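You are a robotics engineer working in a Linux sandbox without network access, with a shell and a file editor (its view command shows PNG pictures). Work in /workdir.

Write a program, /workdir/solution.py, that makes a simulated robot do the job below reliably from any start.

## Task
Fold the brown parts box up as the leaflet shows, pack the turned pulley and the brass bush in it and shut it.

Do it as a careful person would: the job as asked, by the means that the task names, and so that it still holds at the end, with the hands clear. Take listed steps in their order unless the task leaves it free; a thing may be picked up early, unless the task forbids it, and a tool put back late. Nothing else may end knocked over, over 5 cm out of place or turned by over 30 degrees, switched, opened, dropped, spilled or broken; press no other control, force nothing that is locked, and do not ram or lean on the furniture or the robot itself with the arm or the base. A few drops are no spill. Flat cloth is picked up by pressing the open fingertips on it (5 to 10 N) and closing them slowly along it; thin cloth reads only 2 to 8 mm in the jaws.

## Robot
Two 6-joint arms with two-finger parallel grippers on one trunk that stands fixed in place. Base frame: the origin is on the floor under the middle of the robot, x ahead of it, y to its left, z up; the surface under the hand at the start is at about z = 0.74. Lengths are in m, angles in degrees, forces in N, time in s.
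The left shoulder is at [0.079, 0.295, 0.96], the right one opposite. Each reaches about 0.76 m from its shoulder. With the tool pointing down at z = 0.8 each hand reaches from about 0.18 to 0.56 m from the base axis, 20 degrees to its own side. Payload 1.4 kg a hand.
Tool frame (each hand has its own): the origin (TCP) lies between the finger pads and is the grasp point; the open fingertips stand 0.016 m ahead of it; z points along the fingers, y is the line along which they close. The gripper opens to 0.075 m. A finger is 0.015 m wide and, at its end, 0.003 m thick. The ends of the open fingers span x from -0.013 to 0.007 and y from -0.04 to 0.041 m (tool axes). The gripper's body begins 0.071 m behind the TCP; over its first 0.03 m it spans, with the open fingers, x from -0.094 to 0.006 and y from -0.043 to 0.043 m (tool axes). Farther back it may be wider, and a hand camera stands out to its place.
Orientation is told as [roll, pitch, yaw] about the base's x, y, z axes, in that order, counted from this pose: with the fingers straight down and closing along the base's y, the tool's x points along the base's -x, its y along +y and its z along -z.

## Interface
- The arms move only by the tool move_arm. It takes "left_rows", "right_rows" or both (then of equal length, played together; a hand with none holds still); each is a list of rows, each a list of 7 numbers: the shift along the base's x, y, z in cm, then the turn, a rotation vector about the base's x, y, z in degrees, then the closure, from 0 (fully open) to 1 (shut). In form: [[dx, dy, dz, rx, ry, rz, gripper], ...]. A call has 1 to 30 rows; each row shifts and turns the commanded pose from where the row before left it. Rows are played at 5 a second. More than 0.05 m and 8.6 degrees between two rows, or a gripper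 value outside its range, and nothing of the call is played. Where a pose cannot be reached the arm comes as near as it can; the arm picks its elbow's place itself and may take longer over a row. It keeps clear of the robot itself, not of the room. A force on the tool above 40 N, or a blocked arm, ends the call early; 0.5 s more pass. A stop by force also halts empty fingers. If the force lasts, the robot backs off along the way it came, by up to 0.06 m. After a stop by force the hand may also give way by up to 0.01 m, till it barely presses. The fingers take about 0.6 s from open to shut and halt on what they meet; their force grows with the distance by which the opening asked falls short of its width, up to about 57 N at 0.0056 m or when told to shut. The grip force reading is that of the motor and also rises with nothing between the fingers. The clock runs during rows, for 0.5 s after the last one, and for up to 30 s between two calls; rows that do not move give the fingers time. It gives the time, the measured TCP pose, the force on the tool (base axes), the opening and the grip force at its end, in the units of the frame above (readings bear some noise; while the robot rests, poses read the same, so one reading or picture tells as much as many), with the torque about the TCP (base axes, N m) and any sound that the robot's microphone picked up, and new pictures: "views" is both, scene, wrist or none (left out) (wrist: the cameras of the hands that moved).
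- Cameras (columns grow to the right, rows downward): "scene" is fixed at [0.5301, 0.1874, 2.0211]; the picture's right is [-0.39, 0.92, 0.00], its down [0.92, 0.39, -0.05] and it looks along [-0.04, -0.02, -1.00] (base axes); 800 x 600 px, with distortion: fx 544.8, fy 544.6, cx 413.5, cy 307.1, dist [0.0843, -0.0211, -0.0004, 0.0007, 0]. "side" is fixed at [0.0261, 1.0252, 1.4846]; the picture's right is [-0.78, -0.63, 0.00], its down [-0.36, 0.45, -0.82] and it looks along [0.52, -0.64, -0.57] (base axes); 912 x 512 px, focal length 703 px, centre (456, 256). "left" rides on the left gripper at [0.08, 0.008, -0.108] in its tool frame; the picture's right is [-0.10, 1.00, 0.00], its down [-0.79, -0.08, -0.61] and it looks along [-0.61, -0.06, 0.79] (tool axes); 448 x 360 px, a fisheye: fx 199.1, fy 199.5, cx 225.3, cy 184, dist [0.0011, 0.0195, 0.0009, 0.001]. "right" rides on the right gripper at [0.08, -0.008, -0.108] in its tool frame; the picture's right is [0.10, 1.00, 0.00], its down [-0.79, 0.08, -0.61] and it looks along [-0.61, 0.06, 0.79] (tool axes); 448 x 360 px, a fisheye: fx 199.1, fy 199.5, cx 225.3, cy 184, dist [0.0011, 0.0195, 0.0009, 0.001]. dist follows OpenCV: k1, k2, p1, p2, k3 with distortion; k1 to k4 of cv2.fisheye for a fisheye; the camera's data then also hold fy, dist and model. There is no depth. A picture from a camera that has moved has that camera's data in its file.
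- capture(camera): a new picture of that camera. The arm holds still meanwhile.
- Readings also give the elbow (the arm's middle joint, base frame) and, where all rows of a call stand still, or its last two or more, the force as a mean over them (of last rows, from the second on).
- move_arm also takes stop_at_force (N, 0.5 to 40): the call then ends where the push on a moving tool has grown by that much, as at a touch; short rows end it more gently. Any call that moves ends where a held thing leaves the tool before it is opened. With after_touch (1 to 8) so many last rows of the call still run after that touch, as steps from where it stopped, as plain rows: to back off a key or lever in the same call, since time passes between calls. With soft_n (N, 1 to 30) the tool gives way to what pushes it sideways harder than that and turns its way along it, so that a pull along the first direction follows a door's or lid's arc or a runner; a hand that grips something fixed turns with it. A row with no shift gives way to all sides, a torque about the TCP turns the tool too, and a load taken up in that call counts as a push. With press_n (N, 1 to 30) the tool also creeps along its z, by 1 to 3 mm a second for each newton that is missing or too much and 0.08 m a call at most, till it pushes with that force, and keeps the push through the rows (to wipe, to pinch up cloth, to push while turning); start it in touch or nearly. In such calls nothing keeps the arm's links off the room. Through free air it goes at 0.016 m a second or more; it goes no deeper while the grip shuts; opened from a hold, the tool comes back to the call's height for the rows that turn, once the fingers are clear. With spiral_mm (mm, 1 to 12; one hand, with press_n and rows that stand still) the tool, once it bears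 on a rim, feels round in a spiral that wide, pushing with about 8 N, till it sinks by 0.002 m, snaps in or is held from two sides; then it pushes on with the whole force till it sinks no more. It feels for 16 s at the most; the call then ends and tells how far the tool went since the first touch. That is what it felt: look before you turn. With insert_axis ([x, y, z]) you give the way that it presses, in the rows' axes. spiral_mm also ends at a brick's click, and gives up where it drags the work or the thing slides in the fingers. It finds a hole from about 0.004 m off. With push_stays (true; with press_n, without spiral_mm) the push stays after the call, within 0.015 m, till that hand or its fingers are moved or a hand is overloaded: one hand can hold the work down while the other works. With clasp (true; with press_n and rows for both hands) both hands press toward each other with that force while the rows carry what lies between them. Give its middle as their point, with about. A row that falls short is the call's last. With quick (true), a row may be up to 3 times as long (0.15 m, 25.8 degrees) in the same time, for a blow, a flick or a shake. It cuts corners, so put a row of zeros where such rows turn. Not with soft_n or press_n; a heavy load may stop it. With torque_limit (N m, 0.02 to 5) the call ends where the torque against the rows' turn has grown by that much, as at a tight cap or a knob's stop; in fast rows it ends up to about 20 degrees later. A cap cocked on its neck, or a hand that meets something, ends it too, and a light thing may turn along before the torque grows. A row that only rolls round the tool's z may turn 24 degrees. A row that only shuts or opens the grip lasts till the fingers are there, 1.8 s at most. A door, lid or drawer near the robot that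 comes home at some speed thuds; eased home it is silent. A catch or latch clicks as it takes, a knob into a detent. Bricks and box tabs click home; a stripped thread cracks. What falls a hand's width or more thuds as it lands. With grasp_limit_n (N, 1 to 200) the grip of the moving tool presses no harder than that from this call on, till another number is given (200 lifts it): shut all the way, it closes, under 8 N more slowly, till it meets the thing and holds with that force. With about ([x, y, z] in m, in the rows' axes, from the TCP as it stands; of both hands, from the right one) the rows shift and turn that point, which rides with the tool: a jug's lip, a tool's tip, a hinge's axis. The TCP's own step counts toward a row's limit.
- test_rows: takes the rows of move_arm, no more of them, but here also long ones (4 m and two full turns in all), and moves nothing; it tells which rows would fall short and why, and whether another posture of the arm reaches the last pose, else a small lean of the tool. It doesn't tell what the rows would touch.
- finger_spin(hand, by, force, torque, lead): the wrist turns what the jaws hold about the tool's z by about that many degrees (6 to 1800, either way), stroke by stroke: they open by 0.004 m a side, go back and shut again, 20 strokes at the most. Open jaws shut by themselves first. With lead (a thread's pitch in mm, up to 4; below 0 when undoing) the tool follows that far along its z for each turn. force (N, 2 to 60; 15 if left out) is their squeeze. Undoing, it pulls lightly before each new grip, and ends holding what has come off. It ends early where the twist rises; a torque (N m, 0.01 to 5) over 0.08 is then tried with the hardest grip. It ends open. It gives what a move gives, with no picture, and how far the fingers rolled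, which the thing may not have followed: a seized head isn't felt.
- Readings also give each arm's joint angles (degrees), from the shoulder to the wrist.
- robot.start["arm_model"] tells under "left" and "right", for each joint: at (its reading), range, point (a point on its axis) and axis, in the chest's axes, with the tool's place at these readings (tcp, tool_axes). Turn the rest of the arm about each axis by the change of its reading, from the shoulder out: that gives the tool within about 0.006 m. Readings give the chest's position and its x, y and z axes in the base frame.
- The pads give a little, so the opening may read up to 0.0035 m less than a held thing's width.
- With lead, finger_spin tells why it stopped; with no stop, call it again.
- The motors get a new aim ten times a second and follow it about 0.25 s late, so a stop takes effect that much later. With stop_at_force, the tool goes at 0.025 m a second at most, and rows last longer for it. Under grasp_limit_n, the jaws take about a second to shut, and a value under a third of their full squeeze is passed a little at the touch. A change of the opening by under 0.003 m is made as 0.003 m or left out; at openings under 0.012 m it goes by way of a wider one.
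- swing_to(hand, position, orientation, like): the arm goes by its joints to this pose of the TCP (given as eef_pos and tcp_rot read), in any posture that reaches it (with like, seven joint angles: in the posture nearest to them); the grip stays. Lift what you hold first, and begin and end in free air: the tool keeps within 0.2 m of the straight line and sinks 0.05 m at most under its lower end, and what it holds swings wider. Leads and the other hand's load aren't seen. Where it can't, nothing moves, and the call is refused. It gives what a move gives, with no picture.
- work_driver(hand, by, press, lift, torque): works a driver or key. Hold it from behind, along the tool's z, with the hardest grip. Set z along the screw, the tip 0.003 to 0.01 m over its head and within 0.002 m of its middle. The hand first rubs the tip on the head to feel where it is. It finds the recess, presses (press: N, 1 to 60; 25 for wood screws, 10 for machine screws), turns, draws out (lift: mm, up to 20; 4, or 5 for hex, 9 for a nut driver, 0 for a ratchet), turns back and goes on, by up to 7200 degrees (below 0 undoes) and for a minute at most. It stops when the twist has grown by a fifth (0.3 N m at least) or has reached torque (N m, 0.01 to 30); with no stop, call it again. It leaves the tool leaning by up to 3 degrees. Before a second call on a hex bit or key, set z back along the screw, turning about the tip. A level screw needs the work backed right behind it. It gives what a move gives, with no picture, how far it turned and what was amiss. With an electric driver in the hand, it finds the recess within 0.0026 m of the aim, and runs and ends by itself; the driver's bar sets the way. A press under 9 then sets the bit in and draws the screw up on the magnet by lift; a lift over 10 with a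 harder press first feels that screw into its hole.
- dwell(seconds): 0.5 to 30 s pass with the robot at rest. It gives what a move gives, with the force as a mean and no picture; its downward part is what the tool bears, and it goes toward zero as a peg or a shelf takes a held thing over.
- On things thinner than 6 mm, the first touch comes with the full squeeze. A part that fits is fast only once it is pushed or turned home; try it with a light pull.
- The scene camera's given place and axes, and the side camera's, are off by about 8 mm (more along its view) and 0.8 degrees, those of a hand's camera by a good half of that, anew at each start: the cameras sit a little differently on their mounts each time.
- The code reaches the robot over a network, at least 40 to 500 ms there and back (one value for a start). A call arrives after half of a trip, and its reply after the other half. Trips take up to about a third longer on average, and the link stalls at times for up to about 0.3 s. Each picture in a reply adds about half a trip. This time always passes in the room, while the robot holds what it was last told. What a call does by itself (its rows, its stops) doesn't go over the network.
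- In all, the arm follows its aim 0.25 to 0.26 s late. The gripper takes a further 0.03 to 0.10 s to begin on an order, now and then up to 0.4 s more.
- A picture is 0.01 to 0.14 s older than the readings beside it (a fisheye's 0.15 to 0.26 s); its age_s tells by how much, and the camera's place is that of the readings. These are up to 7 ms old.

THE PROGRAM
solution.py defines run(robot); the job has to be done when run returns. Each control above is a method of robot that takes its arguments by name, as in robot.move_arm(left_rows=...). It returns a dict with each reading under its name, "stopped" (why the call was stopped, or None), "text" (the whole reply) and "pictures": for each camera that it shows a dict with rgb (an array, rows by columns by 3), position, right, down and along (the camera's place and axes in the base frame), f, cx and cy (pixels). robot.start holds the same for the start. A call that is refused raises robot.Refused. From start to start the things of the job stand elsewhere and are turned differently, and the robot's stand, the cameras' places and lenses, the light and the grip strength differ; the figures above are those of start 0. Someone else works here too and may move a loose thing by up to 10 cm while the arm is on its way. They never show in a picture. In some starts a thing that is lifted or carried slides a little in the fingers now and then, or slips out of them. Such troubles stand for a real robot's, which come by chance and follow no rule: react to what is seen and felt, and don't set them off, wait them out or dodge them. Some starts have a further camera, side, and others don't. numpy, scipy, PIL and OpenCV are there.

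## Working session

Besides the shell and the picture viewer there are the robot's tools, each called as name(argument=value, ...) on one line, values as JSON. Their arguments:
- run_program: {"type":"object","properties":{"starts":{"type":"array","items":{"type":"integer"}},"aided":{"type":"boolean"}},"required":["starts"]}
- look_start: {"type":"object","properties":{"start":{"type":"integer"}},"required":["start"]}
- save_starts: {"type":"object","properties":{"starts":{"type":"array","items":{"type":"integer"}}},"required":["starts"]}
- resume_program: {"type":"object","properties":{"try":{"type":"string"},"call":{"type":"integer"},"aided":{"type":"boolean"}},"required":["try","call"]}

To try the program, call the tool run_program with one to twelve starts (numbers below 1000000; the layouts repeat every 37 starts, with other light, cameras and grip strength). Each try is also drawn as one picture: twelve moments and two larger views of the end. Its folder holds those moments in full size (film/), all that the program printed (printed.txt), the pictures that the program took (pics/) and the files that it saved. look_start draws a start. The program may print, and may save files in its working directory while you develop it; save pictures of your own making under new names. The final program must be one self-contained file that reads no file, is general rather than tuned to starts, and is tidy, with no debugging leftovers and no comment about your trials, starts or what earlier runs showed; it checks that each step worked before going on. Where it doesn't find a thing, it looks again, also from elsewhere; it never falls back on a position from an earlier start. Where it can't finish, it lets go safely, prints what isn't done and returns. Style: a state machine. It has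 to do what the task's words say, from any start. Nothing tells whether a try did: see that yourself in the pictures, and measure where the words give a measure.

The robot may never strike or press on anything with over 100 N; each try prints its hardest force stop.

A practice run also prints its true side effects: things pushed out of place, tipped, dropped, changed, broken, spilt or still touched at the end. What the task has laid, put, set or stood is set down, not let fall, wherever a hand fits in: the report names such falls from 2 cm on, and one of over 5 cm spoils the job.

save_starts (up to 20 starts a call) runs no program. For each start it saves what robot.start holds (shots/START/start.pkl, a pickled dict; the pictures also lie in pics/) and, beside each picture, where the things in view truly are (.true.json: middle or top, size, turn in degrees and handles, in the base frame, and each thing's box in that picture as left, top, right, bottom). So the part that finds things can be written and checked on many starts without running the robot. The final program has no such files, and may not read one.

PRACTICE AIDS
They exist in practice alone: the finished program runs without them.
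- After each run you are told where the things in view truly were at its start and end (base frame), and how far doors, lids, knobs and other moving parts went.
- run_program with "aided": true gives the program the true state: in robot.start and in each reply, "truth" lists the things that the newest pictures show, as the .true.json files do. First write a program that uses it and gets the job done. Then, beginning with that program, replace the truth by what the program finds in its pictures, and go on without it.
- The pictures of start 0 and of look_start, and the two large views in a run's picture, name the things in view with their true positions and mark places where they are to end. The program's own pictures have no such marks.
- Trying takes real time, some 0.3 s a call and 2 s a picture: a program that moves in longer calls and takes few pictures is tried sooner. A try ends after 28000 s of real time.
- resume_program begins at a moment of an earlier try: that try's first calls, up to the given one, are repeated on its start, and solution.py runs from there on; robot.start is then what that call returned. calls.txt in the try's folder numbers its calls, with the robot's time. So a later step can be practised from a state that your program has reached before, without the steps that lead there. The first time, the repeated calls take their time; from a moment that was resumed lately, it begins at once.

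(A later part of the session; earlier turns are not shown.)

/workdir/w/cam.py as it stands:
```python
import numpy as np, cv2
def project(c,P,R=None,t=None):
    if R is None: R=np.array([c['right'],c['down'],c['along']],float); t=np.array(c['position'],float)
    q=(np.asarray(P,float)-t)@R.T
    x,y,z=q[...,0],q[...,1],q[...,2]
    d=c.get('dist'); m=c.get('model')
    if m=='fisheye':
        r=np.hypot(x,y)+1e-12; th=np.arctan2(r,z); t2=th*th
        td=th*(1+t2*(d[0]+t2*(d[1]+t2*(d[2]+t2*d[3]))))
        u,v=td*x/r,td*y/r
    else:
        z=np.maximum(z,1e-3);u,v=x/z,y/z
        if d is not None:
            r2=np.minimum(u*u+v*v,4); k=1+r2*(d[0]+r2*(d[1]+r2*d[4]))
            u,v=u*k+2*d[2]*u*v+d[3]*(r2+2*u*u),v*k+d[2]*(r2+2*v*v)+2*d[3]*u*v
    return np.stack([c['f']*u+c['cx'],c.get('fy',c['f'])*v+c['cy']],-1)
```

```bash
cd /workdir && cat src/b_arm.py && cat w/t7.py
```

```text
# ---------------------------------------------------------------- the arms

DOWN = np.diag([-1., 1, -1])
FULL_OPENING = 75.2
TIP = vec(-2, 0, 16)
NO_FORCE = np.zeros(3)

# A waypoint: the tool's `point` goes to `at` in steps of `step` and exerts `force` there.
Pose = namedtuple('Pose', 'at turn opening force step point', defaults=(None, NO_FORCE, 30, TIP))
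Step = namedtuple('Step', 'joints opening force point')

# Balls (x, y, z, radius) round the hand's outermost parts in the tool frame, then the radii of wrist and forearm.
HAND_BALLS = np.array([
    (-2, 0, 8, 6), (-37, 10, -43, 5), (-37, -10, -43, 5), (6, 66, -72, 6), (6, -66, -72, 6), (-87, 56, -66, 10),
    (-87, -56, -66, 10), (-48, 43, -90, 7), (-48, -43, -90, 7), (-45, 0, -155, 32), (93, 0, -126, 9),
    (37, 0, -123, 6), (-45, 0, -175, 34), (-97, 0, -112, 6)], float)
RADII = np.r_[HAND_BALLS[:, 3], 35, 50, 25, 25, 25]
TRUNK_FRONT, TRUNK_TOP = 158, 149


def pointing(heading, lean=0, toward=X, tilt=0):
    """Fingers down, the camera behind them as seen along `heading`; then they are swung by `lean` toward a
    direction and by `tilt` toward the heading."""
    ahead = vec(cos(heading), sin(heading))
    return rotation(cross(ahead, Z) * tilt) @ rotation(cross(toward, Z) * lean) @ about_z(heading) @ DOWN


def pad_point(turn, toward, opening):
    """The lowest corner of the pad of the finger that lies in that direction, in the tool frame."""
    return TIP + vec(5 * np.clip(-turn[2, 0] / .1, 0, 1), np.sign(turn[:, 1] @ toward) * opening / 2)


def in_world(place, pose):
    R = about_z(place[2])
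    return pose._replace(at=R @ pose.at + vec(*place[:2]), turn=R @ pose.turn, force=R @ pose.force)


class Arm:
    """One arm: its kinematics with calibrated errors, and what it was last told."""

    # Joint offsets 6, sag 3, backlash 6, camera turn 3 and shift 3, mount tilt 2 and shift 3, link lengths 2.
    ERROR_SPREAD = np.r_[1, 1, 1, 2, 2, 2, .1, .15, .6, [.1] * 6, [.45] * 3, 2, 2, 4, .6, .6, 2, 2, 2, 1.5, 1.5]
    USUAL_ERRORS = np.r_[[0] * 6, .03, 0, .4, -.15, -.05, -.03, -.06, -.1, -.08, [0] * 13]
    STIFFNESS = np.radians([80e3, 80e3, 80e3, 10e3, 10e3, 10e3])
    FRICTION_LAG = np.array([.35, 1.2, .8, .75, .75, .62])
    DROOP = np.array([.1, .15, .1, 0, 0, .1])
    JOINTS = [0, 1, 3, 4, 5, 6]
    SHOULDER, UPPER_ARM, FOREARM, WRIST, WRIST_IN_TOOL = 20, 264, 252, 74, vec(-44, 0, -167)

    def __init__(self, hand, start):
        model = start['arm_model'][hand]
        chest = np.array(start['chest position']) * 1e3 - TABLE_TOP
        self.hand = hand
        self.zero = np.array(model['at'])[self.JOINTS]
        self.low, self.high = np.array(model['range'])[self.JOINTS].T
        self.points = np.array(model['point'])[self.JOINTS] * 1e3 + chest
        self.axes = np.array(model['axis'])[self.JOINTS]
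        self.axes /= norm(self.axes)[:, None]
        self.tcp = np.array(model['tcp']) * 1e3 + chest, nearest_rotation(np.transpose(model['tool_axes']))
        self.root = vec(*self.points[0, :2], self.points[1, 2])
        self.zero_angles = self.unfold(*self.tcp)[0]
        self.signs = np.sign([self.unfold(*self.chain(self.zero + nudge)[:2])[0] @ nudge - self.zero_angles @ nudge
                              for nudge in np.eye(6)])
        self.errors = self.USUAL_ERRORS.copy()
        self.joints, self.backlash = self.zero.copy(), np.zeros(6)
        self.read(start)
        self.aim = Step(self.joints, FULL_OPENING, NO_FORCE, TIP)
        self.forget_command()
        picture, (position, R) = start['pictures'][hand], self.reading
        self.mount = (R.T @ (np.array(picture['position']) * 1e3 - TABLE_TOP - position),
                      R.T @ nearest_rotation([picture[axis] for axis in ('right', 'down', 'along')]).T)

    def chain(self, joints):
        """Nominal TCP position and orientation, with the joints' axes and points."""
        R, shift, axes, points = np.eye(3), np.zeros(3), np.empty((6, 3)), np.empty((6, 3))
        for i in range(6):
            axes[i], points[i] = R @ self.axes[i], R @ self.points[i] + shift
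            R = R @ rotation(self.axes[i] * (joints[i] - self.zero[i]))
            shift = points[i] - R @ self.points[i]
        return R @ self.tcp[0] + shift, R @ self.tcp[1], axes, points

    def true(self, joints, backlash=0, errors=None):
        """The same with the calibrated errors."""
        errors = self.errors if errors is None else errors
        _, R, axes, points = self.chain(joints)
        centres = np.array([points[1:3].mean(0), points[2:4].mean(0), points[4], points[5] + 20 * R[:, 2]])
        weights = np.array([11.8, 9.8, 4.4, 10.8])
        bend = errors[:6] + errors[9:15] * backlash
        for i in 1, 2, 3:
            bend[i] += errors[5 + i] * axes[i] @ cross(Z, weights[i - 1:] @ (centres[i - 1:] - points[i])) / 1e3
        tcp, R, axes, points = self.chain(joints + bend)
        tcp = tcp + errors[26:] / (self.UPPER_ARM, self.FOREARM) @ np.diff(points[1:4], axis=0)
        tilt = rotation(vec(*errors[21:23]))
        return tilt @ (tcp - points[0]) + points[0] + errors[23:26], tilt @ R, axes, points

    def camera(self, joints, backlash, errors=None):
        errors = self.errors if errors is None else errors
        tcp, R = self.true(joints, backlash, errors)[:2]
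        return tcp + R @ (self.mount[0] + errors[18:21]), R @ self.mount[1] @ rotation(errors[15:18])

    def solve(self, tcp, R, joints, model, rounds=40):
        """Joint angles near the given ones for a TCP pose, and by how much they miss it."""
        for _ in range(rounds):
            now, R_now, axes, points = model(joints)
            miss = np.r_[tcp - now, 200 * np.radians(turn_of(R @ R_now.T))]
            if norm(miss) < .03:
                break
            J = np.hstack([cross(axes, now - points), 200 * axes]).T
            change = np.degrees(J.T @ np.linalg.solve(J @ J.T + 20 * np.eye(6), miss))
            joints = np.clip(joints + change * min(1, 23 / abs(change).max()), self.low + 1.2, self.high - 1.2)
        return joints, norm(miss)

    def unfold(self, tcp, R):
        """Closed-form posture for TCP poses (..., 3): its angles, the balls round the arm and the reach to spare."""
        along = R[..., 2]
        wrist = tcp + R @ self.WRIST_IN_TOOL
        azimuth = atan2(wrist[..., 1] - self.root[1], wrist[..., 0] - self.root[0])
        outward, sideways = about_z(azimuth)[..., 0], about_z(azimuth)[..., 1]
        pitch = atan2(dot(along, outward), -along[..., 2])
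        forward = outward * cos(pitch)[..., None] + Z * sin(pitch)[..., None]
        link = cross(forward, -sideways)
        knuckle, shoulder = wrist - self.WRIST * link, self.root + self.SHOULDER * outward
        line = knuckle - shoulder
        a, b, c = self.UPPER_ARM, self.FOREARM, np.clip(norm(line), 30, self.UPPER_ARM + self.FOREARM - .1)
        slope = atan2(line[..., 2], dot(line, outward))
        upper = slope + np.degrees(np.arccos((a * a + c * c - b * b) / (2 * a * c)))
        lower = slope - np.degrees(np.arccos((b * b + c * c - a * a) / (2 * b * c)))
        angles = np.stack([azimuth, upper, upper - lower, lower - pitch,
                           atan2(dot(along, sideways), dot(along, link)),
                           atan2(dot(R[..., 1], forward), -dot(R[..., 0], forward))], -1)
        forearm = b * (outward * cos(lower)[..., None] + Z * sin(lower)[..., None])
        arm = [knuckle + 70 * link + 68 * forward, knuckle + 8 * link + 4 * forward,
               *(knuckle - part * forearm for part in (.15, .3, .5))]
        hand = tcp[..., None, :] + HAND_BALLS[:, :3] @ R.swapaxes(-1, -2)
        return angles, np.concatenate([hand, np.stack(arm, -2)], -2), a + b - norm(line)

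    def posture(self, tcp, R):
        """Joint angles for TCP poses, the balls round the arm, and how many mm it is from its limits and the trunk."""
        angles, balls, spare = self.unfold(tcp, R)
        joints = self.zero + self.signs * (angles - self.zero_angles) - self.errors[:6]
        slack = np.minimum(joints - self.low, self.high - joints).min(-1)
        trunk = np.hypot(np.maximum(balls[..., 0] - TRUNK_FRONT, 0), np.maximum(balls[..., 2] - TRUNK_TOP, 0))
        trunk += np.minimum(np.maximum(balls[..., 0] - TRUNK_FRONT, balls[..., 2] - TRUNK_TOP), 0)
        return joints, balls, np.minimum(np.minimum(spare, 3 * (slack - 2)), (trunk - RADII).min(-1) - 6)

    def joints_for(self, pose, near=None):
        tcp = pose.at - pose.turn @ pose.point
        near = np.clip(self.posture(tcp, pose.turn)[0], self.low, self.high) if near is None else near
        joints, miss = self.solve(tcp, pose.turn, near, self.true)
        if miss > 6:
            raise Setback(f'the {self.hand} hand cannot reach {np.rint(pose.at)}')
        return joints

    def read(self, reply):
        roll, pitch, yaw = reply[self.hand + '_tcp_rot']
        self.reading = (np.array(reply[self.hand + '_eef_pos']) * 1e3 - TABLE_TOP,
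                        rotation(Z * yaw) @ rotation(Y * pitch) @ rotation(X * roll) @ DOWN)
        joints = np.array(reply[self.hand + '_joint angles'])[self.JOINTS]
        finer = self.solve(*self.reading, joints, self.chain, 5)[0]
        joints = finer if abs(finer - joints).max() < 1.2 else joints
        self.backlash = np.clip(self.backlash + (joints - self.joints) / .25, -1, 1)
        self.joints, self.opening = joints, reply[self.hand + '_opening'] * 1e3

    def forget_command(self):
        """The robot counts the next rows from where the arm is."""
        self.command, self.heading_on = self.reading, np.zeros(6)

    def measured(self, point=TIP):
        tcp, R = self.true(self.joints, self.backlash)[:2]
        return Pose(tcp + R @ point, R, self.opening, point=point)

    def aimed(self, point=TIP):
        tcp, R = self.true(self.aim.joints)[:2]
        return Pose(tcp + R @ point, R, self.aim.opening, point=point)

    def steps(self, poses, last=None):
        """Straight moves through world poses, cut into steps of one row each."""
        last, steps = last or self.aim, []
        for pose in poses:
            tcp, R = self.true(last.joints)[:2]
            at, turn, force, opening = tcp + R @ pose.point, turn_of(pose.turn @ R.T), last.force, pose.opening
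            count = np.ceil(max(norm(pose.at - at) / pose.step, norm(turn) / 7.5, norm(pose.force - force) / 4, 1) - .01)
            for part in np.arange(1, count + 1) / count:
                between = pose._replace(at=at + (pose.at - at) * part, turn=rotation(turn * part) @ R)
                last = Step(self.joints_for(between, last.joints), last.opening if opening is None else opening,
                            force + (pose.force - force) * part, pose.point)
                steps.append(last)
        return steps

    def row(self, step):
        """The shift (cm) and turn for a step; the command leads it by what friction and the force take."""
        self.heading_on = np.clip(self.heading_on + (step.joints - self.aim.joints) / .1, -1, 1)
        self.aim = step
        tcp, R, axes, points = self.chain(step.joints)
        torque = cross(axes, tcp + R @ step.point - points) @ step.force
        lead = self.heading_on * self.FRICTION_LAG - self.DROOP + torque / self.STIFFNESS
        before, self.command = self.command, self.chain(step.joints + lead)[:2]
        return np.r_[(self.command[0] - before[0]) / 10, turn_of(self.command[1] @ before[1].T)]


def gap_between(balls, other_balls):
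    """The least distance between two arms."""
    return (norm(balls[..., :, None, :] - other_balls[..., None, :, :]) - RADII[:, None] - RADII).min((-1, -2))


import sys,pickle,time; sys.path.insert(0,'/workdir/w')
from prog import *
import core,ops
np.set_printoptions(precision=2,suppress=True,linewidth=200)
s=pickle.load(open('/workdir/shots/10/start.pkl','rb')); rng=np.random.default_rng(0)
for h in HANDS:
    a=Arm(h,s); o=core.Arm(h,s); print(a.signs,a.zero_angles)
    E=[];B=[];T=[]
    for k in range(200):
        q=np.array([0,45,90,45,90,0.])+rng.uniform(-1,1,6)*[60,35,40,40,45,110]
        p,R,_,_=a.chain(q); j,b,m=a.posture(p,R); E.append(j-q); B.append(norm(b-(ops.balls(o,np.radians(q))*1e3-TABLE_TOP)))
        T.append(norm(a.true(q,.5)[0]-(o.true(np.radians(q),.5)[0]*1e3-TABLE_TOP)))
    print(np.abs(E).max(0),np.mean(E,0)); print(np.max(B,0),max(T))
t=time.time(); st=a.steps([Pose(vec(350,-100,50),pointing(0,20,Y),30,step=5)]); print(len(st),time.time()-t)
print(len(card_points({})),card_points({},5).mean(0))
```

```bash
cd /workdir && cat w/core.py
```

```text
import numpy as np, cv2, pickle
from lib import rv,rx,ry,rz,rpy,R0,to_rpy,IDX
from cam import project
from fit import fit,camR,draw
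np.set_printoptions(precision=1,suppress=True,linewidth=200)
SIDES=('left','right'); TABLE=0.74
import builtins,os
def print(*a):
    if os.path.basename(os.path.dirname(os.getcwd()))=='runs':
        with open('out.txt','a') as f: builtins.print(*a,file=f)
    else: builtins.print(*a)
def vr(R):
    w=np.array([R[2,1]-R[1,2],R[0,2]-R[2,0],R[1,0]-R[0,1]])/2; s=np.linalg.norm(w)
    if s<1e-3 and np.trace(R)<0: return cv2.Rodrigues(R)[0].ravel()
    return w*np.arctan2(s,(np.trace(R)-1)/2)/s if s>1e-12 else w
def cross(a,b): return np.stack([a[...,1]*b[...,2]-a[...,2]*b[...,1],a[...,2]*b[...,0]-a[...,0]*b[...,2],a[...,0]*b[...,1]-a[...,1]*b[...,0]],-1)
def skew(v): return np.array([[0,-v[2],v[1]],[v[2],0,-v[0]],[-v[1],v[0],0]])
D=np.radians
# offsets 6, sag 3, backlash 6, camera turn 3, camera shift 3, base tilt 2, base shift 3, links 2
PRIOR=np.r_[D([1,1,1,2,2,2]),D([.1,.15,.6]),D([.1]*6),D([.45]*3),[.002,.002,.004],D([.6,.6]),[.002]*3,[.0015]*2]
MEAN=np.r_[np.zeros(6),D([.03,0,.4]),D([-.15,-.05,-.03,-.06,-.1,-.08]),np.zeros(13)]
NP=len(PRIOR)
STIFF=np.array([80,80,80,10,10,10.])
TIP=np.array([-0.002,0,0.016])
class Arm:
    point=TIP
    def __init__(s,side,start):
        m=start['arm_model'][side]; chest=np.array([0,0,0.96]); s.side=side
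        s.at=D(np.array(m['at'])[IDX]); s.rng=D(np.array(m['range'])[IDX])
        s.pt=np.array(m['point'])[IDX]+chest; s.ax=np.array(m['axis'])[IDX]; s.ax/=np.linalg.norm(s.ax,axis=1)[:,None]
        s.p=np.array(m['tcp'])+chest; u,_,v=np.linalg.svd(np.array(m['tool_axes']).T); s.R=u@v
        s.th=MEAN.copy(); s.play=np.zeros(6); s.q=s.at.copy(); s.grip=0.
        s.read(start); s.aim=s.q.copy(); s.push=np.zeros(6); s.cmd=(np.array(start[side+'_eef_pos']),rpy(*start[side+'_tcp_rot']))
        c=start['pictures'][side]; p,R=s.cmd
        s.camR=R.T@camR(c).T; s.camp=R.T@(c['position']-p)
        s.band=D([.35,1.2,.8,.75,.75,.62]); s.bias=D([.1,.15,.1,0,0,.1])
    def chain(s,q):
        R=np.eye(3);t=np.zeros(3);A=np.empty((6,3));P=np.empty((6,3))
        for i in range(6):
            A[i]=R@s.ax[i];P[i]=R@s.pt[i]+t
            R=R@rv(s.ax[i]*(q[i]-s.at[i])); t=P[i]-R@s.pt[i]
        return R@s.p+t,R@s.R,A,P
    @staticmethod
    def weight(R,A,P):
        c=np.array([(P[1]+P[2])/2,(P[2]+P[3])/2,P[4],P[5]+R[:,2]*.02]); m=np.array([1.2,1.,.45,1.1])*9.8
        return np.array([A[i]@(m[i-1:,None]*np.c_[P[i,1]-c[i-1:,1],c[i-1:,0]-P[i,0],np.zeros(5-i)]).sum(0) for i in (1,2,3)])
    def true(s,q,play=0,th=None):
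        th=s.th if th is None else th
        _,R,A,P=s.chain(q); d=th[:6]+th[9:15]*play; d[1:4]+=th[6:9]*s.weight(R,A,P)
        p,R,A,P=s.chain(q+d)
        p=p+th[26]*(P[2]-P[1])/.264+th[27]*(P[3]-P[2])/.252
        B=rv([th[21],th[22],0])
        return B@(p-P[0])+P[0]+th[23:26],B@R,A,P
    def camera(s,q,play,th=None):
        th=s.th if th is None else th
        p,R,_,_=s.true(q,play,th)
        return p+R@(s.camp+th[18:21]),R@s.camR@rv(th[15:18])
    def solve(s,p,R,q,model=None,n=40):
        model=model or s.true; q=q.copy()
        for _ in range(n):
            pp,RR,A,P=model(q); e=np.r_[p-pp,.2*vr(R@RR.T)]
            if e@e<1e-9: break
            J=np.vstack([cross(A,pp-P).T,.2*A.T])
            d=J.T@np.linalg.solve(J@J.T+2e-5*np.eye(6),e)
            q=np.clip(q+d*min(1,.4/np.abs(d).max()),s.rng[:,0]+.02,s.rng[:,1]-.02)
        return q,np.sqrt(e@e)
    def read(s,r):
        q=D(np.array(r[s.side+'_joint angles'])[IDX])
        q2,e=s.solve(np.array(r[s.side+'_eef_pos']),rpy(*r[s.side+'_tcp_rot']),q,s.chain,5)
        if np.abs(q2-q).max()<.02: q=q2
        s.play=np.clip(s.play+(q-s.q)/D(.25),-1,1); s.q=q
        s.force=np.array(r[s.side+'_contact_force']); s.opening=r[s.side+'_opening']
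    def tip(s,q=None):
        p,R,_,_=s.true(s.q if q is None else q,s.play if q is None else 0); return p+R@s.point,R
    load=np.zeros(3)
    def path(s,wps,step,turn):
        """waypoints (tip, R, grip, step, force) -> joint steps"""
        q=s.aim; p,R=s.tip(q); g=s.grip; F=s.load; out=[]
        for wp in wps:
            p1,R1,g1,st,F1=(*wp,None,None,None,None)[:5]
            p1=p if p1 is None else np.array(p1,float); R1=R if R1 is None else R1; g=g if g1 is None else g1
            F1=np.zeros(3) if F1 is None else np.array(F1,float); st=st or step
            w=vr(R1@R.T); n=int(max(1,np.ceil(np.linalg.norm(p1-p)/st-.01),np.ceil(np.linalg.norm(w)/D(turn)-.01),np.ceil(np.linalg.norm(F1-F)/4-.01)))
            for k in range(1,n+1):
                Rk=rv(w*k/n)@R; q,e=s.solve(p+(p1-p)*k/n-Rk@s.point,Rk,q)
                if e>.002 and k==n: print('!! reach',s.side,'%.1f'%(e*1e3),np.degrees(q))
                out.append((q,g,F+(F1-F)*k/n))
            p,R,F=p1,R1,F1
        return out
    def torque(s,q,F):
        p,R,A,P=s.chain(q); return cross(A,p+R@s.point-P)@F
    def row(s,q,g,F,ff=1):
        s.push=np.clip(s.push+(q-s.aim)/D(.1),-1,1)*ff; s.aim=q; s.grip=g; s.load=F
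        p,R,_,_=s.chain(q+s.push*s.band-s.bias+s.torque(q,F)/STIFF)
        r=np.r_[(p-s.cmd[0])*100,np.degrees(vr(R@s.cmd[1].T))]; s.cmd=(p,R)
        return r
    def felt(s):
        """force that the tip exerts, from how far the joints trail their command"""
        p,R,A,P=s.chain(s.q); J=cross(A,p+R@s.point-P); W=1/(s.band*STIFF)
        tau=STIFF*(s.aim-s.q)+s.torque(s.aim,s.load)
        return np.linalg.lstsq(J*W[:,None],tau*W,rcond=None)[0]
class Rig:
    def __init__(s,robot):
        s.r=robot; s.last=robot.start; s.arm={h:Arm(h,robot.start) for h in SIDES}; s.log=[]
        s.P=np.diag(np.r_[PRIOR,PRIOR,.02,.02,.05]**2); s.box=np.zeros(3); s.angles={}
    def __getstate__(s): return {k:v for k,v in s.__dict__.items() if k not in('r','log','last')}
    def save(s,name): pickle.dump(s,open(name+'.pkl','wb')); print('SAVED',name,s.last['time'])
    def B(s): return rz(np.degrees(s.box[2]))
    def W(s,x,y,z): return s.B()@np.array([x,y,z])/1e3+[s.box[0],s.box[1],TABLE]
    def toB(s,p): return s.B().T@(p-np.array([s.box[0],s.box[1],TABLE]))*1e3
    def play(s,paths,rest=0,views='none',ff=1,**k):
        n=max(len(p) for p in paths.values())+rest; rows={h:[] for h in paths}
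        for i in range(n):
            st={h:p[min(i,len(p)-1)] for h,p in paths.items()}
            r={h:s.arm[h].row(*st[h],ff) for h in paths}
            m=int(max(1,*[np.ceil(max(np.linalg.norm(v[:3])/4.9,np.linalg.norm(v[3:])/8.5)) for v in r.values()]))
            for h in paths: rows[h]+=[[*map(float,r[h]/m),float(st[h][1])]]*m
        n=len(next(iter(rows.values())))
        for i in range(0,n,30):
            s.took(s.r.move_arm(**{h+'_rows':r[i:i+30] for h,r in rows.items()},views=views if i+30>=n else 'none',**k))
            extra=[l for l in s.last['text'].split('\n') if not any(l.startswith(x) for x in('stops so far','time','left_','right_','chest','left joints','right joints'))]
            if extra: print('   >>',s.last['time'],extra)
            if s.last['stopped']:
                print('STOP',s.last['stopped'])
                for h in SIDES:
                    a=s.arm[h]; a.aim=a.q.copy(); a.cmd=a.chain(a.q)[:2]; a.push[:]=0; a.load=np.zeros(3)
                if 'held thing' in s.last['stopped']: break
                raise RuntimeError('stopped')
        return s.last
    def took(s,r):
        s.last=r
        for a in s.arm.values(): a.read(r)
        s.log.append(dict(r,arms={h:(a.q,a.aim,a.push.copy(),a.play,a.cmd) for h,a in s.arm.items()},box=s.box.copy()))
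        s.truth(r)
    def truth(s,r):
        for t in r.get('truth',[]):
            n=t['name'].replace('brown parts box','').strip()
            if 'now' in t: s.angles[n]=t['now']
            elif n=='': s.tbox=t
    def move(s,left=None,right=None,step=.03,turn=7,**k):
        return s.play({h:s.arm[h].path(w,step,turn) for h,w in(('left',left),('right',right)) if w},**k)
    def go(s,h,wps,**k): return s.move(**{h:wps},**k)
    def cap(s,c):
        r=s.r.capture(camera=c); s.log.append(dict(r,arms={h:(a.q,a.aim,a.push.copy(),a.play,a.cmd) for h,a in s.arm.items()},box=s.box.copy())); s.truth(r); return r['pictures'][c]
    def show(s,h,tag=''):
        a=s.arm[h]; p,R=a.tip(); pa,Ra=a.tip(a.aim)
        print(tag,h[0],'t',s.last['time'],'tip',s.toB(p),'err',s.B().T@(p-pa)*1e3,'felt',s.B().T@a.felt(),'F',s.B().T@a.force,'op',round(a.opening*1e3,1))
    def ang(s,tag=''):
        print(tag,'box',s.tbox['centre'],s.tbox['yaw'],s.tbox['tilt'],{''.join(w[0] for w in k.split()):round(v) for k,v in sorted(s.angles.items()) if abs(v)>.5})
    def predict(s,h,x):
        a=s.arm[h]; i=SIDES.index(h)*NP; t,R=a.camera(a.q,a.play,x[i:i+NP]); B=rz(np.degrees(x[-1]))
        return B.T@(t-[x[-3],x[-2],TABLE]),B.T@R
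    def see(s,h,c,quiet=False):
        a=s.arm[h]; x=np.r_[s.arm['left'].th,s.arm['right'].th,s.box]
        t,R=s.predict(h,x); Rm,tm,info=fit(c,R.T,t); Rm=Rm.T
        if len(info['r'])<80 or np.median(np.abs(info['r']))>.4: print('bad fit',len(info['r'])); return False
        i=SIDES.index(h)*NP; idx=[*range(i,i+NP),-3,-2,-1]; H=np.zeros((6,len(x)))
        for k in idx:
            d=np.zeros(len(x)); d[k]=1e-5; t1,R1=s.predict(h,x+d); H[:,k]=np.r_[t1-t,vr(R.T@R1)]/1e-5
        e=np.r_[tm-t,vr(R.T@Rm)]; Jq=H[:,i:i+6]
        N=info['cov']*4+Jq@Jq.T*D(.06)**2+np.diag([3e-4]*3+[D(.05)]*3)**2
        S=H@s.P@H.T+N; K=s.P@H.T@np.linalg.inv(S); x=x+K@e; s.P=s.P-K@S@K.T
        s.arm['left'].th,s.arm['right'].th,s.box=x[:NP],x[NP:2*NP],x[-3:]
        p=s.toB(a.tip()[0])/1e3
        if not quiet: print('see',h[0],len(info['r']),'innov at tip',(e[:3]+np.cross(R@e[3:],p-t))*1e3,np.degrees(e[3:]),'chi %.1f'%(e@np.linalg.solve(S,e)))
        return True
def tool(az,lean=0,spin=0,side=0):
    """fingers down, leaning so that they point `lean` deg toward azimuth az; spin about own z"""
    return rz(az)@rx(side)@ry(-lean)@rz(spin)@R0
def calibrate(g,h,n=8):
    a=g.arm[h]; sg=1 if h=='left' else -1
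    V=[(0,0,.12,0,0,0),(-.04,.05,.07,-20,50,15),(-.04,-.05,.07,20,70,-15),(.03,.0,.05,25,-20,20),(.0,.05,.06,-10,-70,-20),(-.06,-.04,.04,15,-50,0),(0,0,.04,30,0,-20),(-.03,0,.03,0,20,20)]
    for dx,dy,z,lean,spin,side in V[:n]:
        p=np.array([g.box[0]+dx,g.box[1]+dy+sg*.03,TABLE+z]); az=np.degrees(np.arctan2(p[1]-sg*.3,p[0]-.06))
        r=g.go(h,[(p,tool(az,lean,spin,side),0)],rest=3,views='wrist'); g.see(h,r['pictures'][h]); g.show(h)
def park(g,h,grip=None):
    sg=1 if h=='left' else -1; p,R=g.arm[h].tip(g.arm[h].aim)
    g.go(h,[([p[0],p[1],max(p[2],.88)],None,None),([.27,sg*.3,.92],tool(0),grip)])
def load(path,robot):
    g=pickle.load(open('/workdir/runs/'+path+'.pkl','rb')); g.r=robot; g.last=robot.start; g.log=[]
    if robot.start:
        for h,a in g.arm.items():
            d=np.linalg.norm(a.chain(a.q)[0]-robot.start[h+'_eef_pos'])
            if d>.006: raise RuntimeError('state mismatch %s %.3f'%(h,d))
    return g
def bt(g,az=90,lean=0,spin=0,side=0):
    """tool() in box axes"""
    return g.B()@tool(az,lean,spin,side)
def press(g,h,x,y,R,depth=12,z=3):
    g.go(h,[(g.W(x,y,z+40),R,1),(g.W(x,y,z+3),R,1,.012),(g.W(x,y,z-depth),R,1,.005)],rest=1); g.show(h,'press')

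def finger(sign,grip): return TIP+[0,sign*.0376*(1-grip),0]
# name: parent, pivot (x,y), axis
HINGE={'ls':('',(-91.5,0),(0,1)),'rs':('',(91.5,0),(0,-1)),'lfe':('ls',(0,-58.3),(-1,0)),'rfe':('rs',(0,-58.3),(-1,0)),'lbe':('ls',(0,58.3),(1,0)),'rbe':('rs',(0,58.3),(1,0)),
 'fw':('',(0,-61.5),(-1,0)),'wt':('fw',(0,-119.6),(-1,0)),'iw':('wt',(0,-126.4),(-1,0)),'bw':('',(0,61.5),(1,0)),'l':('bw',(0,119.6),(1,0)),'llw':('l',(-87,0),(0,1)),'rlw':('l',(87,0),(0,-1)),'lf':('l',(0,232.5),(1,0))}
def on(n,P,A):
    P=np.array(P,float)
    while n:
        par,pv,ax=HINGE[n]; o=np.array([*pv,1.5]); P=(P-o)@rv(np.array([*ax,0.])*D(A.get(n,0))).T+o; n=par
    return P
def A(g): return {''.join(w[0] for w in k.split()):v for k,v in g.angles.items()}
def angle_at(n,p,r0,ang):
    """hinge angle at which a point lying like r0 on panel n points at p"""
    th=np.arange(0,200,.25); P=np.array([on(n,r0,dict(ang,**{n:t})) for t in th]); return th[np.argmin(np.linalg.norm(P-p,axis=1))]
def dump(g,name='log'): pickle.dump([{k:v for k,v in r.items() if k not in('pictures',)} for r in g.log],open(name+'.pkl','wb'))

def wp(g,P,R=None,grip=None,step=None,F=(0,0,0)): return (g.W(*P),R,grip,step and step/1e3,g.B()@np.array(F,float))
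def normal(n,ang): return on(n,(0,0,2.5),ang)-on(n,(0,0,1.5),ang)
def resync(g):
    """box pose from truth"""
    t=g.tbox; g.box[:2]=t['centre'][:2]

def reset(g,h):
    a=g.arm[h]; p,R=a.chain(a.q)[:2]; o=to_rpy(R); g.took(g.r.swing_to(hand=h,position=list(map(float,p)),orientation=list(map(float,o))))
    a.aim=a.q.copy(); a.cmd=(p,R); a.push[:]=0; a.load=np.zeros(3); print('reset',h,(a.chain(a.q)[0]-p)*1e3,g.last['time'])
```

```bash
cd /workdir && cat w/ops.py
```

```text
from core import *
Z=np.array([0,0,1.])
def other(h): return SIDES[h=='left']
def orient(g,h,u,lean,p=None,tilt=0,flip=None):
    """fingers close along u (box axes) and point `lean` deg toward -u; camera on the robot's side"""
    u=g.B()@np.array([*u[:2],0.]); t=np.cross(Z,u); sg=1 if h=='left' else -1
    rad=np.array([g.box[0]-.06,g.box[1]-.3*sg,0]) if p is None else np.array([p[0]-.06,p[1]-.3*sg,0])
    x=t if (t@rad<0)!=bool(flip) else -t
    R=np.column_stack([x,np.cross(-Z,x),-Z])
    return rv(np.cross(-Z,-x)*D(tilt))@rv(t*D(lean))@R
def pad(R,g,u,grip):
    """tool point on the pad of the finger that lies toward +u"""
    return TIP+[.005*(R[2,0]<-.05),np.sign(R[:,1]@g.B()@np.array([*u[:2],0.]))*.0376*(1-grip),0]
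def up(g,h,z=110,grip=None):
    a=g.arm[h]; p=g.toB(a.tip(a.aim)[0]); g.go(h,[wp(g,p,None,None),wp(g,(p[0],p[1],z),None,grip)])
def hold(g,h,P,u,lean=12,F=18,z=3):
    a=g.arm[h]; a.point=TIP; R=orient(g,h,u,lean,g.W(*P,0))
    g.go(h,[wp(g,(*P,100),R,1),wp(g,(*P,z+12),R,1,20),wp(g,(*P,z),R,1,5),wp(g,(*P,z),R,1,5,(0,0,-F))],rest=1); g.show(h,'hold')
def tru(g):
    P={'brown parts box':(0,0)}; T=g.tbox; old=g.box.copy(); g.box[:2]=T['centre'][:2]+g.off
    if abs((np.degrees(g.box[2])-T['yaw']+180)%360-180)>.7: g.box[2]=D(T['yaw'])
    print('   box moved',(g.box-old)*[1e3,1e3,57.3])
def poke(g,h,o,u,L,n,top=28,N=9,lean=15):
    a=g.arm[h]; o=np.array([*o,0.]); u=np.array([*u,0.]); R=orient(g,h,u,lean,g.W(*(o+u*L))); a.point=pad(R,g,u,.5)
    W=[wp(g,o+u*(L+10)+Z*90,R,.5),wp(g,o+u*(L+10)+Z*12,R,.5,20),wp(g,o+u*(L+7),R,.5,5),wp(g,o+u*(L+7),R,.5,5,-5*Z),wp(g,o+u*L,R,.5,4,-5*Z-2*u),wp(g,o+u*L,R,.5,4,-5*Z-N*u)]
    g.go(h,W); g.show(h,'bite')
    W=[]
    for t in np.linspace(0,top,8):
        d=u*np.cos(D(t))+Z*np.sin(D(t)); nn=Z*np.cos(D(t))-u*np.sin(D(t)); W.append(wp(g,o+d*L,R,.5,6,-N*d+nn*t/25))
    g.go(h,W,rest=1); g.show(h,'lift %.1f'%A(g).get(n,0)); g.took(g.r.dwell(seconds=5)); g.show(h,'held %.1f'%A(g).get(n,0))
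    g.go(h,[wp(g,o+d*L,R,.5,6,-4*d),wp(g,o+u*(L+3)+Z*10,R,.5,8,-1*u),wp(g,o+u*(L+12)+Z*3,R,.5,8)]); g.ang('poked')
def foldover(g,h,o,u,L,n,t0,t1,k=.15,lean=25,secs=8,s=10,jam=0,tilt=0):
    a=g.arm[h]; o=np.array([*o,1.5]); u=np.array([*u,0.]); R=orient(g,h,u,lean,g.W(*(o+u*L)),tilt); a.point=pad(R,g,u,.5)
    def at(t,load=1,gap=0):
        d=u*np.cos(D(t))+Z*np.sin(D(t)); nn=Z*np.cos(D(t))-u*np.sin(D(t)); f=max(t,90-lean); P=o+d*L-nn*(1.5+gap)-s*(u*np.cos(D(f))+Z*np.sin(D(f)))
        P=P-nn*3*max(0,np.sin(D(t-90+lean)))
        P[2]=max(P[2],.5); return wp(g,P,R,.5,10,load*(nn*(k*D(.4*t+8)/(L-s)*1e3+jam*max(0,t-131))-d*np.interp(t,[30,70],[2,0])))
    g.go(h,[wp(g,o+u*(L+10)-Z*.5,R,.5,8)]+[at(t) for t in np.linspace(t0,t1,int((t1-t0)/8))],rest=1); g.show(h,'fold %.1f'%A(g).get(n,0))
    g.took(g.r.dwell(seconds=secs)); top=A(g).get(n,0)
    g.go(h,[at(t,0) for t in np.linspace(t1,.6*t1-14,6)]); p=g.toB(a.tip(a.aim)[0]); g.go(h,[wp(g,p+(u*np.sin(D(lean))+Z*np.cos(D(lean)))*60,R,.5)]); g.ang('folded from %.1f'%top)

def dirn(n,v,ang): return on(n,np.array(v,float),ang)-on(n,np.zeros(3),ang)
def grasp(g,n,P,along,ang,sign):
    """tool pose for pads on both faces of panel n at flat point P, fingers pointing along flat direction `along`"""
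    z=g.B()@dirn(n,(*along,0),ang); y=sign*g.B()@dirn(n,Z,ang)
    return on(n,(*P,1.5),ang),np.column_stack([np.cross(y,z),y,z])
def roll6(g,h,P,R):
    """wrist roll that a pose needs, unlimited"""
    p=g.W(*P); sg=1 if h=='left' else -1; a=g.arm[h]; az=np.degrees(np.arctan2(p[1]-.3*sg,p[0]-.06))
    return (np.degrees(np.arctan2(-R[1,0],-R[0,0]))-az+180)%360-180
def ear(g,h,sx,sy,top=142,secs=8,r=38,side=88,now=0):
    a=g.arm[h]; n='lr'[sx>0]+'fb'[sy>0]+'e'; a.point=TIP
    def at(t,sign,w,lift=0,s=side):
        P,R=grasp(g,n,(sx*(127+lift),sy*(58.3+r)),(-sx,0),{n:t,n[0]+'s':s},sign); return P,R,1-w/75.2
    for stage in range(2):
        best=None
        for sign in (1,-1):
            j=[roll6(g,h,*at(t,sign,0)[:2]) for t in range(int(now),top+1,2)]
            ok=np.cumprod(np.abs(j)<108).sum()
            if best is None or ok>best[0]: best=(ok,sign)
        sign=best[1]; end=min(top,now+2*best[0]); P,R,gr=at(now,sign,40,50,88)
        g.go(h,turn_to(g,h,P,R,gr)+[wp(g,*at(now,sign,40,0,88),15)],turn=8); g.go(h,[wp(g,*at(now,sign,0,0,88))]); g.show(h,'pinch')
        g.go(h,[wp(g,*at(t,sign,0),15) for t in np.linspace(now,end,int((end-now)/7)+2)],rest=1); g.show(h,'ear %.1f side %.1f'%(A(g).get(n,0),A(g)[n[0]+'s']))
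        g.took(g.r.dwell(seconds=secs if end==top else 5)); t=A(g).get(n,0); now=.65*(end-12)
        g.go(h,[wp(g,*at(t,sign,0),15) for t in np.linspace(end,now,int((end-now)/7)+2)]+[wp(g,*at(now,sign,0,0,92))]); g.go(h,[wp(g,*at(now,sign,25,0,90))]); g.go(h,[wp(g,*at(now,sign,25,50,90))]); g.ang('ear from %.1f'%t)
        if end==top: break
SPH=np.array([[-.002,0,.008,.006],[-.037,.01,-.043,.005],[-.037,-.01,-.043,.005],[.006,.066,-.072,.006],[.006,-.066,-.072,.006],[-.087,.056,-.066,.01],[-.087,-.056,-.066,.01],[-.048,.043,-.09,.007],[-.048,-.043,-.09,.007],[-.045,0,-.155,.032],[.093,0,-.126,.009],[.037,0,-.123,.006],[-.045,0,-.175,.034],[-.097,0,-.112,.006]])
RAD=np.r_[SPH[:,3],.035,.05,.025,.025,.025]
def balls(a,q):
    p,R,_,P=a.chain(q); f=P[3]-P[2]; e=(P[4]-P[3])/.084; y=np.cross(f,Z); n=np.cross(e,y/np.linalg.norm(y))
    return np.vstack([p+SPH[:,:3]@R.T,P[4]+.01*e-.026*n,P[3]+.009*e,P[3]-.15*f,P[3]-.3*f,P[3]-.5*f])
def clear(g,Q):
    B={h:balls(g.arm[h],Q.get(h,g.arm[h].aim)) for h in SIDES}
    d=(np.linalg.norm(B['left'][:,None]-B['right'],axis=2)-RAD[:,None]-RAD).min()
    return d,min((np.hypot(np.maximum(C[:,0]-.158,0),np.maximum(C[:,2]-.889,0))-RAD).min() for C in B.values())
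_play=Rig.play
def play(s,paths,*a,**k):
    n=max(len(p) for p in paths.values()); c=np.array([clear(s,{h:p[min(i,len(p)-1)][0] for h,p in paths.items()}) for i in range(n)]).min(0)
    if c.min()<.012: print('!! clearance',c*1e3)
    r=_play(s,paths,*a,**k)
    if 'out of reach' in r['text']: raise RuntimeError('short')
    return r
Rig.play=play
def head(g,h,psi,lean=0,toward=0):
    """heading psi, fingers pointing lean deg toward azimuth `toward` (both in box axes, deg from X)"""
    t=np.array([np.sin(D(toward)),-np.cos(D(toward)),0]); return g.B()@rv(t*D(lean))@rz(psi)@R0
def turn_to(g,h,P,R,grip=None):
    a=g.arm[h]; p,R0_=a.tip(a.aim); j0=roll6(g,h,g.toB(p),R0_); j1=roll6(g,h,P,R)
    return ([wp(g,(g.toB(p)+P)/2,rz(-(j1-j0)/2)@R,grip)] if abs(j1-j0)>110 else [])+[wp(g,P,R,grip)]
def hold2(g,h,P,R,F=18,z=3):
    a=g.arm[h]; a.point=TIP
    g.go(h,turn_to(g,h,(*P,110),R,1)+[wp(g,(*P,z+12),R,1,20),wp(g,(*P,z),R,1,5),wp(g,(*P,z),R,1,5,(0,0,-F))],rest=1,turn=8); g.show(h,'hold')
def pick(g,h,p,R,z=.004):
    a=g.arm[h]; a.point=TIP; p=np.array([p[0],p[1],TABLE+z])
    g.go(h,[(p+Z*.1,R,0),(p+Z*.03,R,0,.02),(p,R,0,.008)],rest=1); g.go(h,[(p,R,1)],rest=3); print('pick',a.opening); g.go(h,[(p+Z*.1,R,1,.015)])
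def put(g,h,p,R,z=.004):
    a=g.arm[h]; p=np.array([p[0],p[1],TABLE+z]); w=1-(a.opening+.012)/.0752
    g.go(h,[(p+Z*.1,R,1),(p+Z*.02,R,1,.02),(p,R,1,.005)],rest=1); g.go(h,[(p,R,w)]); g.go(h,[(p+Z*.1,R,w,.015)])
def carry(g,h,n,P,along,ang,path):
    a=g.arm[h]; a.point=TIP; old=g.box.copy(); best=None
    for sign in (1,-1):
        j=[]
        for b in [old]+path: g.box=np.array(b); j.append(abs(roll6(g,h,*grasp(g,n,P,along,ang,sign))))
        if best is None or max(j)<best[0]: best=(max(j),sign)
    g.box=old; T,R=grasp(g,n,P,along,ang,best[1]); back=-g.B().T@R[:,2]
    g.go(h,turn_to(g,h,T+back*60,R,.45)+[wp(g,T,R,.45,15)],turn=8); g.go(h,[wp(g,T,R,1)]); g.show(h,'carry'); W=[]
    for b0,b1 in zip([old]+path,path):
        b0,b1=np.array(b0),np.array(b1)
        for t in np.linspace(0,1,int(max(np.linalg.norm((b1-b0)[:2])/.015,abs(b1[2]-b0[2])/D(4)))+2)[1:]:
            g.box=b0+(b1-b0)*t; T,R=grasp(g,n,P,along,ang,best[1]); W.append(wp(g,T+Z,R,1))
    g.go(h,W,rest=1); g.go(h,[wp(g,T,R,.7)]); g.go(h,[wp(g,T+back*60,R,.7,15)]); tru(g)
def ik(g,h,p,R):
    a=g.arm[h]; sg=1 if h=='left' else -1; w=p-.2*R[:,2]-.044*R[:,0]; az=np.arctan2(w[1]-.3*sg,w[0]-.06)
    j=(np.arctan2(-R[1,0],-R[0,0])-az+np.pi)%(2*np.pi)-np.pi
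    q=np.array([-sg*az,D(45),D(90),D(45),D(90),np.clip(sg*j,-2,2)]); return a.solve(p-R@a.point,R,q,n=80)
def fly(g,h,p,R,grip=None,**k):
    a=g.arm[h]; q,e=ik(g,h,np.array(p,float),R)
    if e>.002: print('!! fly',h,e,np.degrees(q)); raise RuntimeError('fly')
    n=int(np.abs(q-a.aim).max()/D(6))+2; q0=a.aim; grip=a.grip if grip is None else grip
    return g.play({h:[(q0+(q-q0)*t,grip,np.zeros(3)) for t in np.linspace(0,1,n)[1:]]},**k)
def turn_to(g,h,P,R,grip=None):
    P=np.array(P,float); fly(g,h,g.W(P[0],P[1],max(P[2],110)),R,grip); return [wp(g,P,R,grip)]
def home(g,h):
    up(g,h,max(120,g.toB(g.arm[h].tip()[0])[2])); g.arm[h].point=TIP; fly(g,h,(.3,.28 if h=='left' else -.28,.9),tool(0))
def front(g,h='right'):
    a=g.arm[h]; o=other(h)
    hold2(g,o,(-25,15),head(g,o,0,15,-90),18); tru(g)
    R=orient(g,h,(0,-1),15,g.W(0,-184,0)); g.go(h,turn_to(g,h,(0,-190,100),R,.5))
    poke(g,h,(0,-126.4),(0,-1),57.2,'iw',top=34)
    lean=25; u=np.array([0,-1.,0]); R=orient(g,h,u,lean,g.W(0,-184,0)); a.point=pad(R,g,u,.5)
    W=[wp(g,(0,-194,1),R,.5,8)]; f=u*np.sin(D(lean))+Z*np.cos(D(lean))
    for t in (4,10,20,30,40,50,60):
        ang=dict(fw=t,wt=.45*t,iw=.4*t); E=on('iw',(0,-183.6,0),ang); ab=t*1.85
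        d=dirn('iw',u,ang); P=E-12*(f if ab<90-lean else d); P[2]=max(P[2],.5); W.append(wp(g,P,R,.5,8,dirn('iw',Z,ang)*1.5))
    g.go(h,W); g.took(g.r.dwell(seconds=3)); g.ang()
    p=g.toB(a.tip(a.aim)[0]); g.go(h,[wp(g,p+(0,-70,5),R,.5,15)]); g.ang()
def roll(g,h='right',X=10,r=35):
    a=g.arm[h]
    def at(ang,lean,w=None):
        Ai=on('iw',(X,-126.4-r,0),ang); w=w or min(70,(Ai[1]+63+1.5)/np.cos(D(lean)))
        P=Ai+np.array([0,np.cos(D(lean)),np.sin(D(lean))])*(-w/2); return P,head(g,h,0,lean,90),1-w/75.2
    a.point=TIP
    P,R,gr=at(dict(fw=25,wt=0,iw=0),30,60); g.go(h,[wp(g,P+(0,-30,20),R,gr,15),wp(g,P+(0,0,10),R,gr,10)])
    for fw,t,lean,w in ((45,0,30,60),(60,10,30,60),(72,25,30,60),(78,45,30,55),(80,65,30,55),(82,85,30,55),(85,100,30,None),(88,112,28,None),(90,125,24,None),(90,140,20,None),(90,152,14,None),(90,162,9,None),(90,170,5,None)):
        ang=dict(fw=fw,wt=t/2,iw=t/2); g.go(h,[wp(g,*at(ang,lean,w),6,dirn('iw',Z,ang)*min(4,t/15+1))]); g.show(h,'%d %d'%(fw,t)); g.ang()
        if t in (85,140): g.cap('right')
    g.save('roll')
    P,R,gr=at(dict(fw=90,wt=90,iw=90),2); g.go(h,[wp(g,P,R,gr,4)]); g.ang(); g.go(h,[wp(g,P,R,1,4)],rest=3); g.show(h); g.ang(); print(g.angles)
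    g.go(h,[wp(g,P,R,.6,4)]); g.go(h,[wp(g,P+(0,0,80),R,.6,10)]); g.ang()
def poke(g,h,o,u,L,n,top=50,N=9,lean=9,secs=4,grow=0,tilt=0):
    a=g.arm[h]; o=np.array([*o,0.]); u=np.array([*u,0.]); R=orient(g,h,u,lean,g.W(*(o+u*L)),tilt); a.point=pad(R,g,u,.5)
    W=[wp(g,o+u*(L+10)+Z*12,R,.5,20),wp(g,o+u*(L+5),R,.5,5),wp(g,o+u*(L+5),R,.5,5,-3*Z),wp(g,o+u*L,R,.5,4,-3*Z-2*u),wp(g,o+u*L,R,.5,4,-4*Z-N*u)]
    g.go(h,W); g.show(h,'bite'); t0=0; lead=0
    def at(t,N,T):
        d=u*np.cos(D(t))+Z*np.sin(D(t)); nn=Z*np.cos(D(t))-u*np.sin(D(t)); return wp(g,o+d*(L+grow*t/60),orient(g,h,u,lean-max(0,t-30)*.4,g.W(*(o+u*L)),tilt),.5,6,-N*d+nn*T)
    for t1 in (top/2,top*.8,top,top):
        g.go(h,[at(t,np.interp(t,[10,30],[N,6.5]),min(1.5,t/15)+lead) for t in np.linspace(t0,t1,int((t1-t0)/4)+2)[1:]],rest=1); t0=t1
        v=g.toB(a.tip()[0])-o; now=np.degrees(np.arctan2(v[2],v@u)); lead+=(t1-now)*.08; g.show(h,'lift %.0f r %.0f lead %.1f'%(now,np.hypot(v[2],v@u),lead)); g.ang()
    g.took(g.r.dwell(seconds=secs)); g.ang('held')
    d=u*np.cos(D(top))+Z*np.sin(D(top)); g.go(h,[at(top,3,0),at(top*.75,2,0),at(top*.5,1,0),wp(g,o+u*(L+25)+Z*d[2]*L*.7,R,.5,12)]); g.ang('poked')
def curl(g,h='right'):
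    assert A(g)['wt']>3 or 'Dry' in str(g.r)
    a=g.arm[h]; lean=30; u=np.array([0,-1.,0]); R=orient(g,h,u,lean,g.W(0,-184,0)); a.point=pad(R,g,u,.5); B=A(g)
    W=[wp(g,(0,-200,20),R,.5,12),wp(g,(0,-195,3),R,.5,8)]; f=u*np.sin(D(lean))+Z*np.cos(D(lean))
    for t in (0,10,20,30,40,50,60,66):
        ang=dict(fw=t,wt=B['wt']+min(t,20)*.45,iw=B['iw']+min(t,20)*.4); E=on('iw',(0,-183.6,0),ang); ab=sum(ang.values())
        d=dirn('iw',u,ang); P=E-20*(f if ab<90-lean else d); P[2]=max(P[2],3); W.append(wp(g,P,R,.5,8,dirn('iw',Z,ang)*1.5*(t>0)))
    g.go(h,W); g.took(g.r.dwell(seconds=3)); g.ang('curl')
    p=g.toB(a.tip(a.aim)[0]); g.go(h,[wp(g,p+(0,-80,5),R,.5,15)]); g.ang()
def liftchain(g,h,top=55):
    a=g.arm[h]; a.point=TIP; f=A(g)['lf']
    def at(b,w,back=0):
        ang=dict(bw=b,lf=min(f,120-b)); P,R=grasp(g,'lf',(0,232.5+32+back),(0,-1),ang,1)
        if abs(roll6(g,h,P,R))>100: P,R=grasp(g,'lf',(0,232.5+32+back),(0,-1),ang,-1)
        return P,R,1-w/75.2
    g.go(h,turn_to(g,h,*at(0,30,50))+[wp(g,*at(0,30),12)]); g.go(h,[wp(g,*at(0,0))]); g.show(h,'pinch')
    g.go(h,[wp(g,*at(b,0),12) for b in np.linspace(0,top,6)],rest=1); g.took(g.r.dwell(seconds=6)); g.ang('up')
    g.go(h,[wp(g,*at(b,0),12) for b in np.linspace(top,.6*(top-12),4)]); b=.6*(top-12); g.go(h,[wp(g,*at(b,30))]); g.go(h,[wp(g,*at(b,30,50))]); g.ang('left')
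def pushlid(g,h,seq,s=100,lean=30):
    a=g.arm[h]; u=np.array([0,1.,0]); R=orient(g,h,u,lean,g.W(0,100,0)); a.point=pad(R,g,u,.5); f=u*np.sin(D(lean))+Z*np.cos(D(lean))
    def at(b,l,F):
        ang=dict(bw=b,l=l); E=on('l',(0,232.5,0),ang); d=dirn('l',u,ang); P=E-min(112.9-s,12+b/5)*(f if b+l<90-lean else d); P[2]=max(P[2],2)
        return wp(g,P,R,.5,10,dirn('l',Z,ang)*F-d*np.interp(b,[30,70],[3,0]))
    for part in seq:
        g.go(h,[at(*x) for x in part],rest=1); g.show(h,str(part[-1])); g.ang()
def fold2(g,h,o,u,L,n,t0,t1,k=.15,lean=25,secs=8,s=12,jam=0,tilt=0):
    a=g.arm[h]; o=np.array([*o,1.5]); u=np.array([*u,0.]); c=g.W(*(o+u*L)); R=orient(g,h,u,lean,c); a.point=pad(R,g,u,.5)
    f=u*np.sin(D(lean))+Z*np.cos(D(lean)); d=lambda t:u*np.cos(D(t))+Z*np.sin(D(t))
    g.go(h,[wp(g,o+u*(L+9)+Z*6,R,.5,10),wp(g,o+u*(L+7)-Z*1.5,R,.5,5,-3*Z)],rest=1); z=g.toB(a.tip()[0])[2]+.7
    E=o+d(t0)*L-d(t0+90)*1.5; s0=max(0,(E[2]-1)/f[2])
    def at(t,load=1):
        ss=np.interp(t,[40,80],[s0,s]); P=o+d(t)*L-d(t+90)*1.5-ss*d(max(t,90-lean))-d(t+90)*3*max(0,np.sin(D(t-90+lean)))+Z*(z-1)
        return wp(g,P,orient(g,h,u,lean,c,tilt*np.interp(t,[40,100],[0,1])),.5,8,load*(d(t+90)*(k*D(.4*t+8)/(L-ss)*1e3*min(1,(t-t0)/15)+jam*max(0,t-131))-d(t)*np.interp(t,[40,70,100],[5,2,0])))
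    P=o+u*(L+6); P[2]=z; g.go(h,[wp(g,P,R,.5),at(t0,0),at(t0)]+[at(t) for t in np.linspace(t0,40,6)[1:]],rest=1); v=g.toB(a.tip()[0])-o; g.show(h,'z %.1f mid %.1f r %.1f'%(z,A(g).get(n,0),np.hypot(v@u,v[2])))
    g.go(h,[at(t) for t in np.linspace(40,t1,int((t1-40)/8))[1:]],rest=1); g.show(h,'fold %.1f'%A(g).get(n,0))
    g.took(g.r.dwell(seconds=secs)); top=A(g).get(n,0)
    g.go(h,[at(t,0) for t in np.linspace(t1,.6*t1-14,6)]); p=g.toB(a.tip(a.aim)[0]); g.go(h,[wp(g,p+f*60,None,.5)]); g.ang('folded from %.1f'%top)
```

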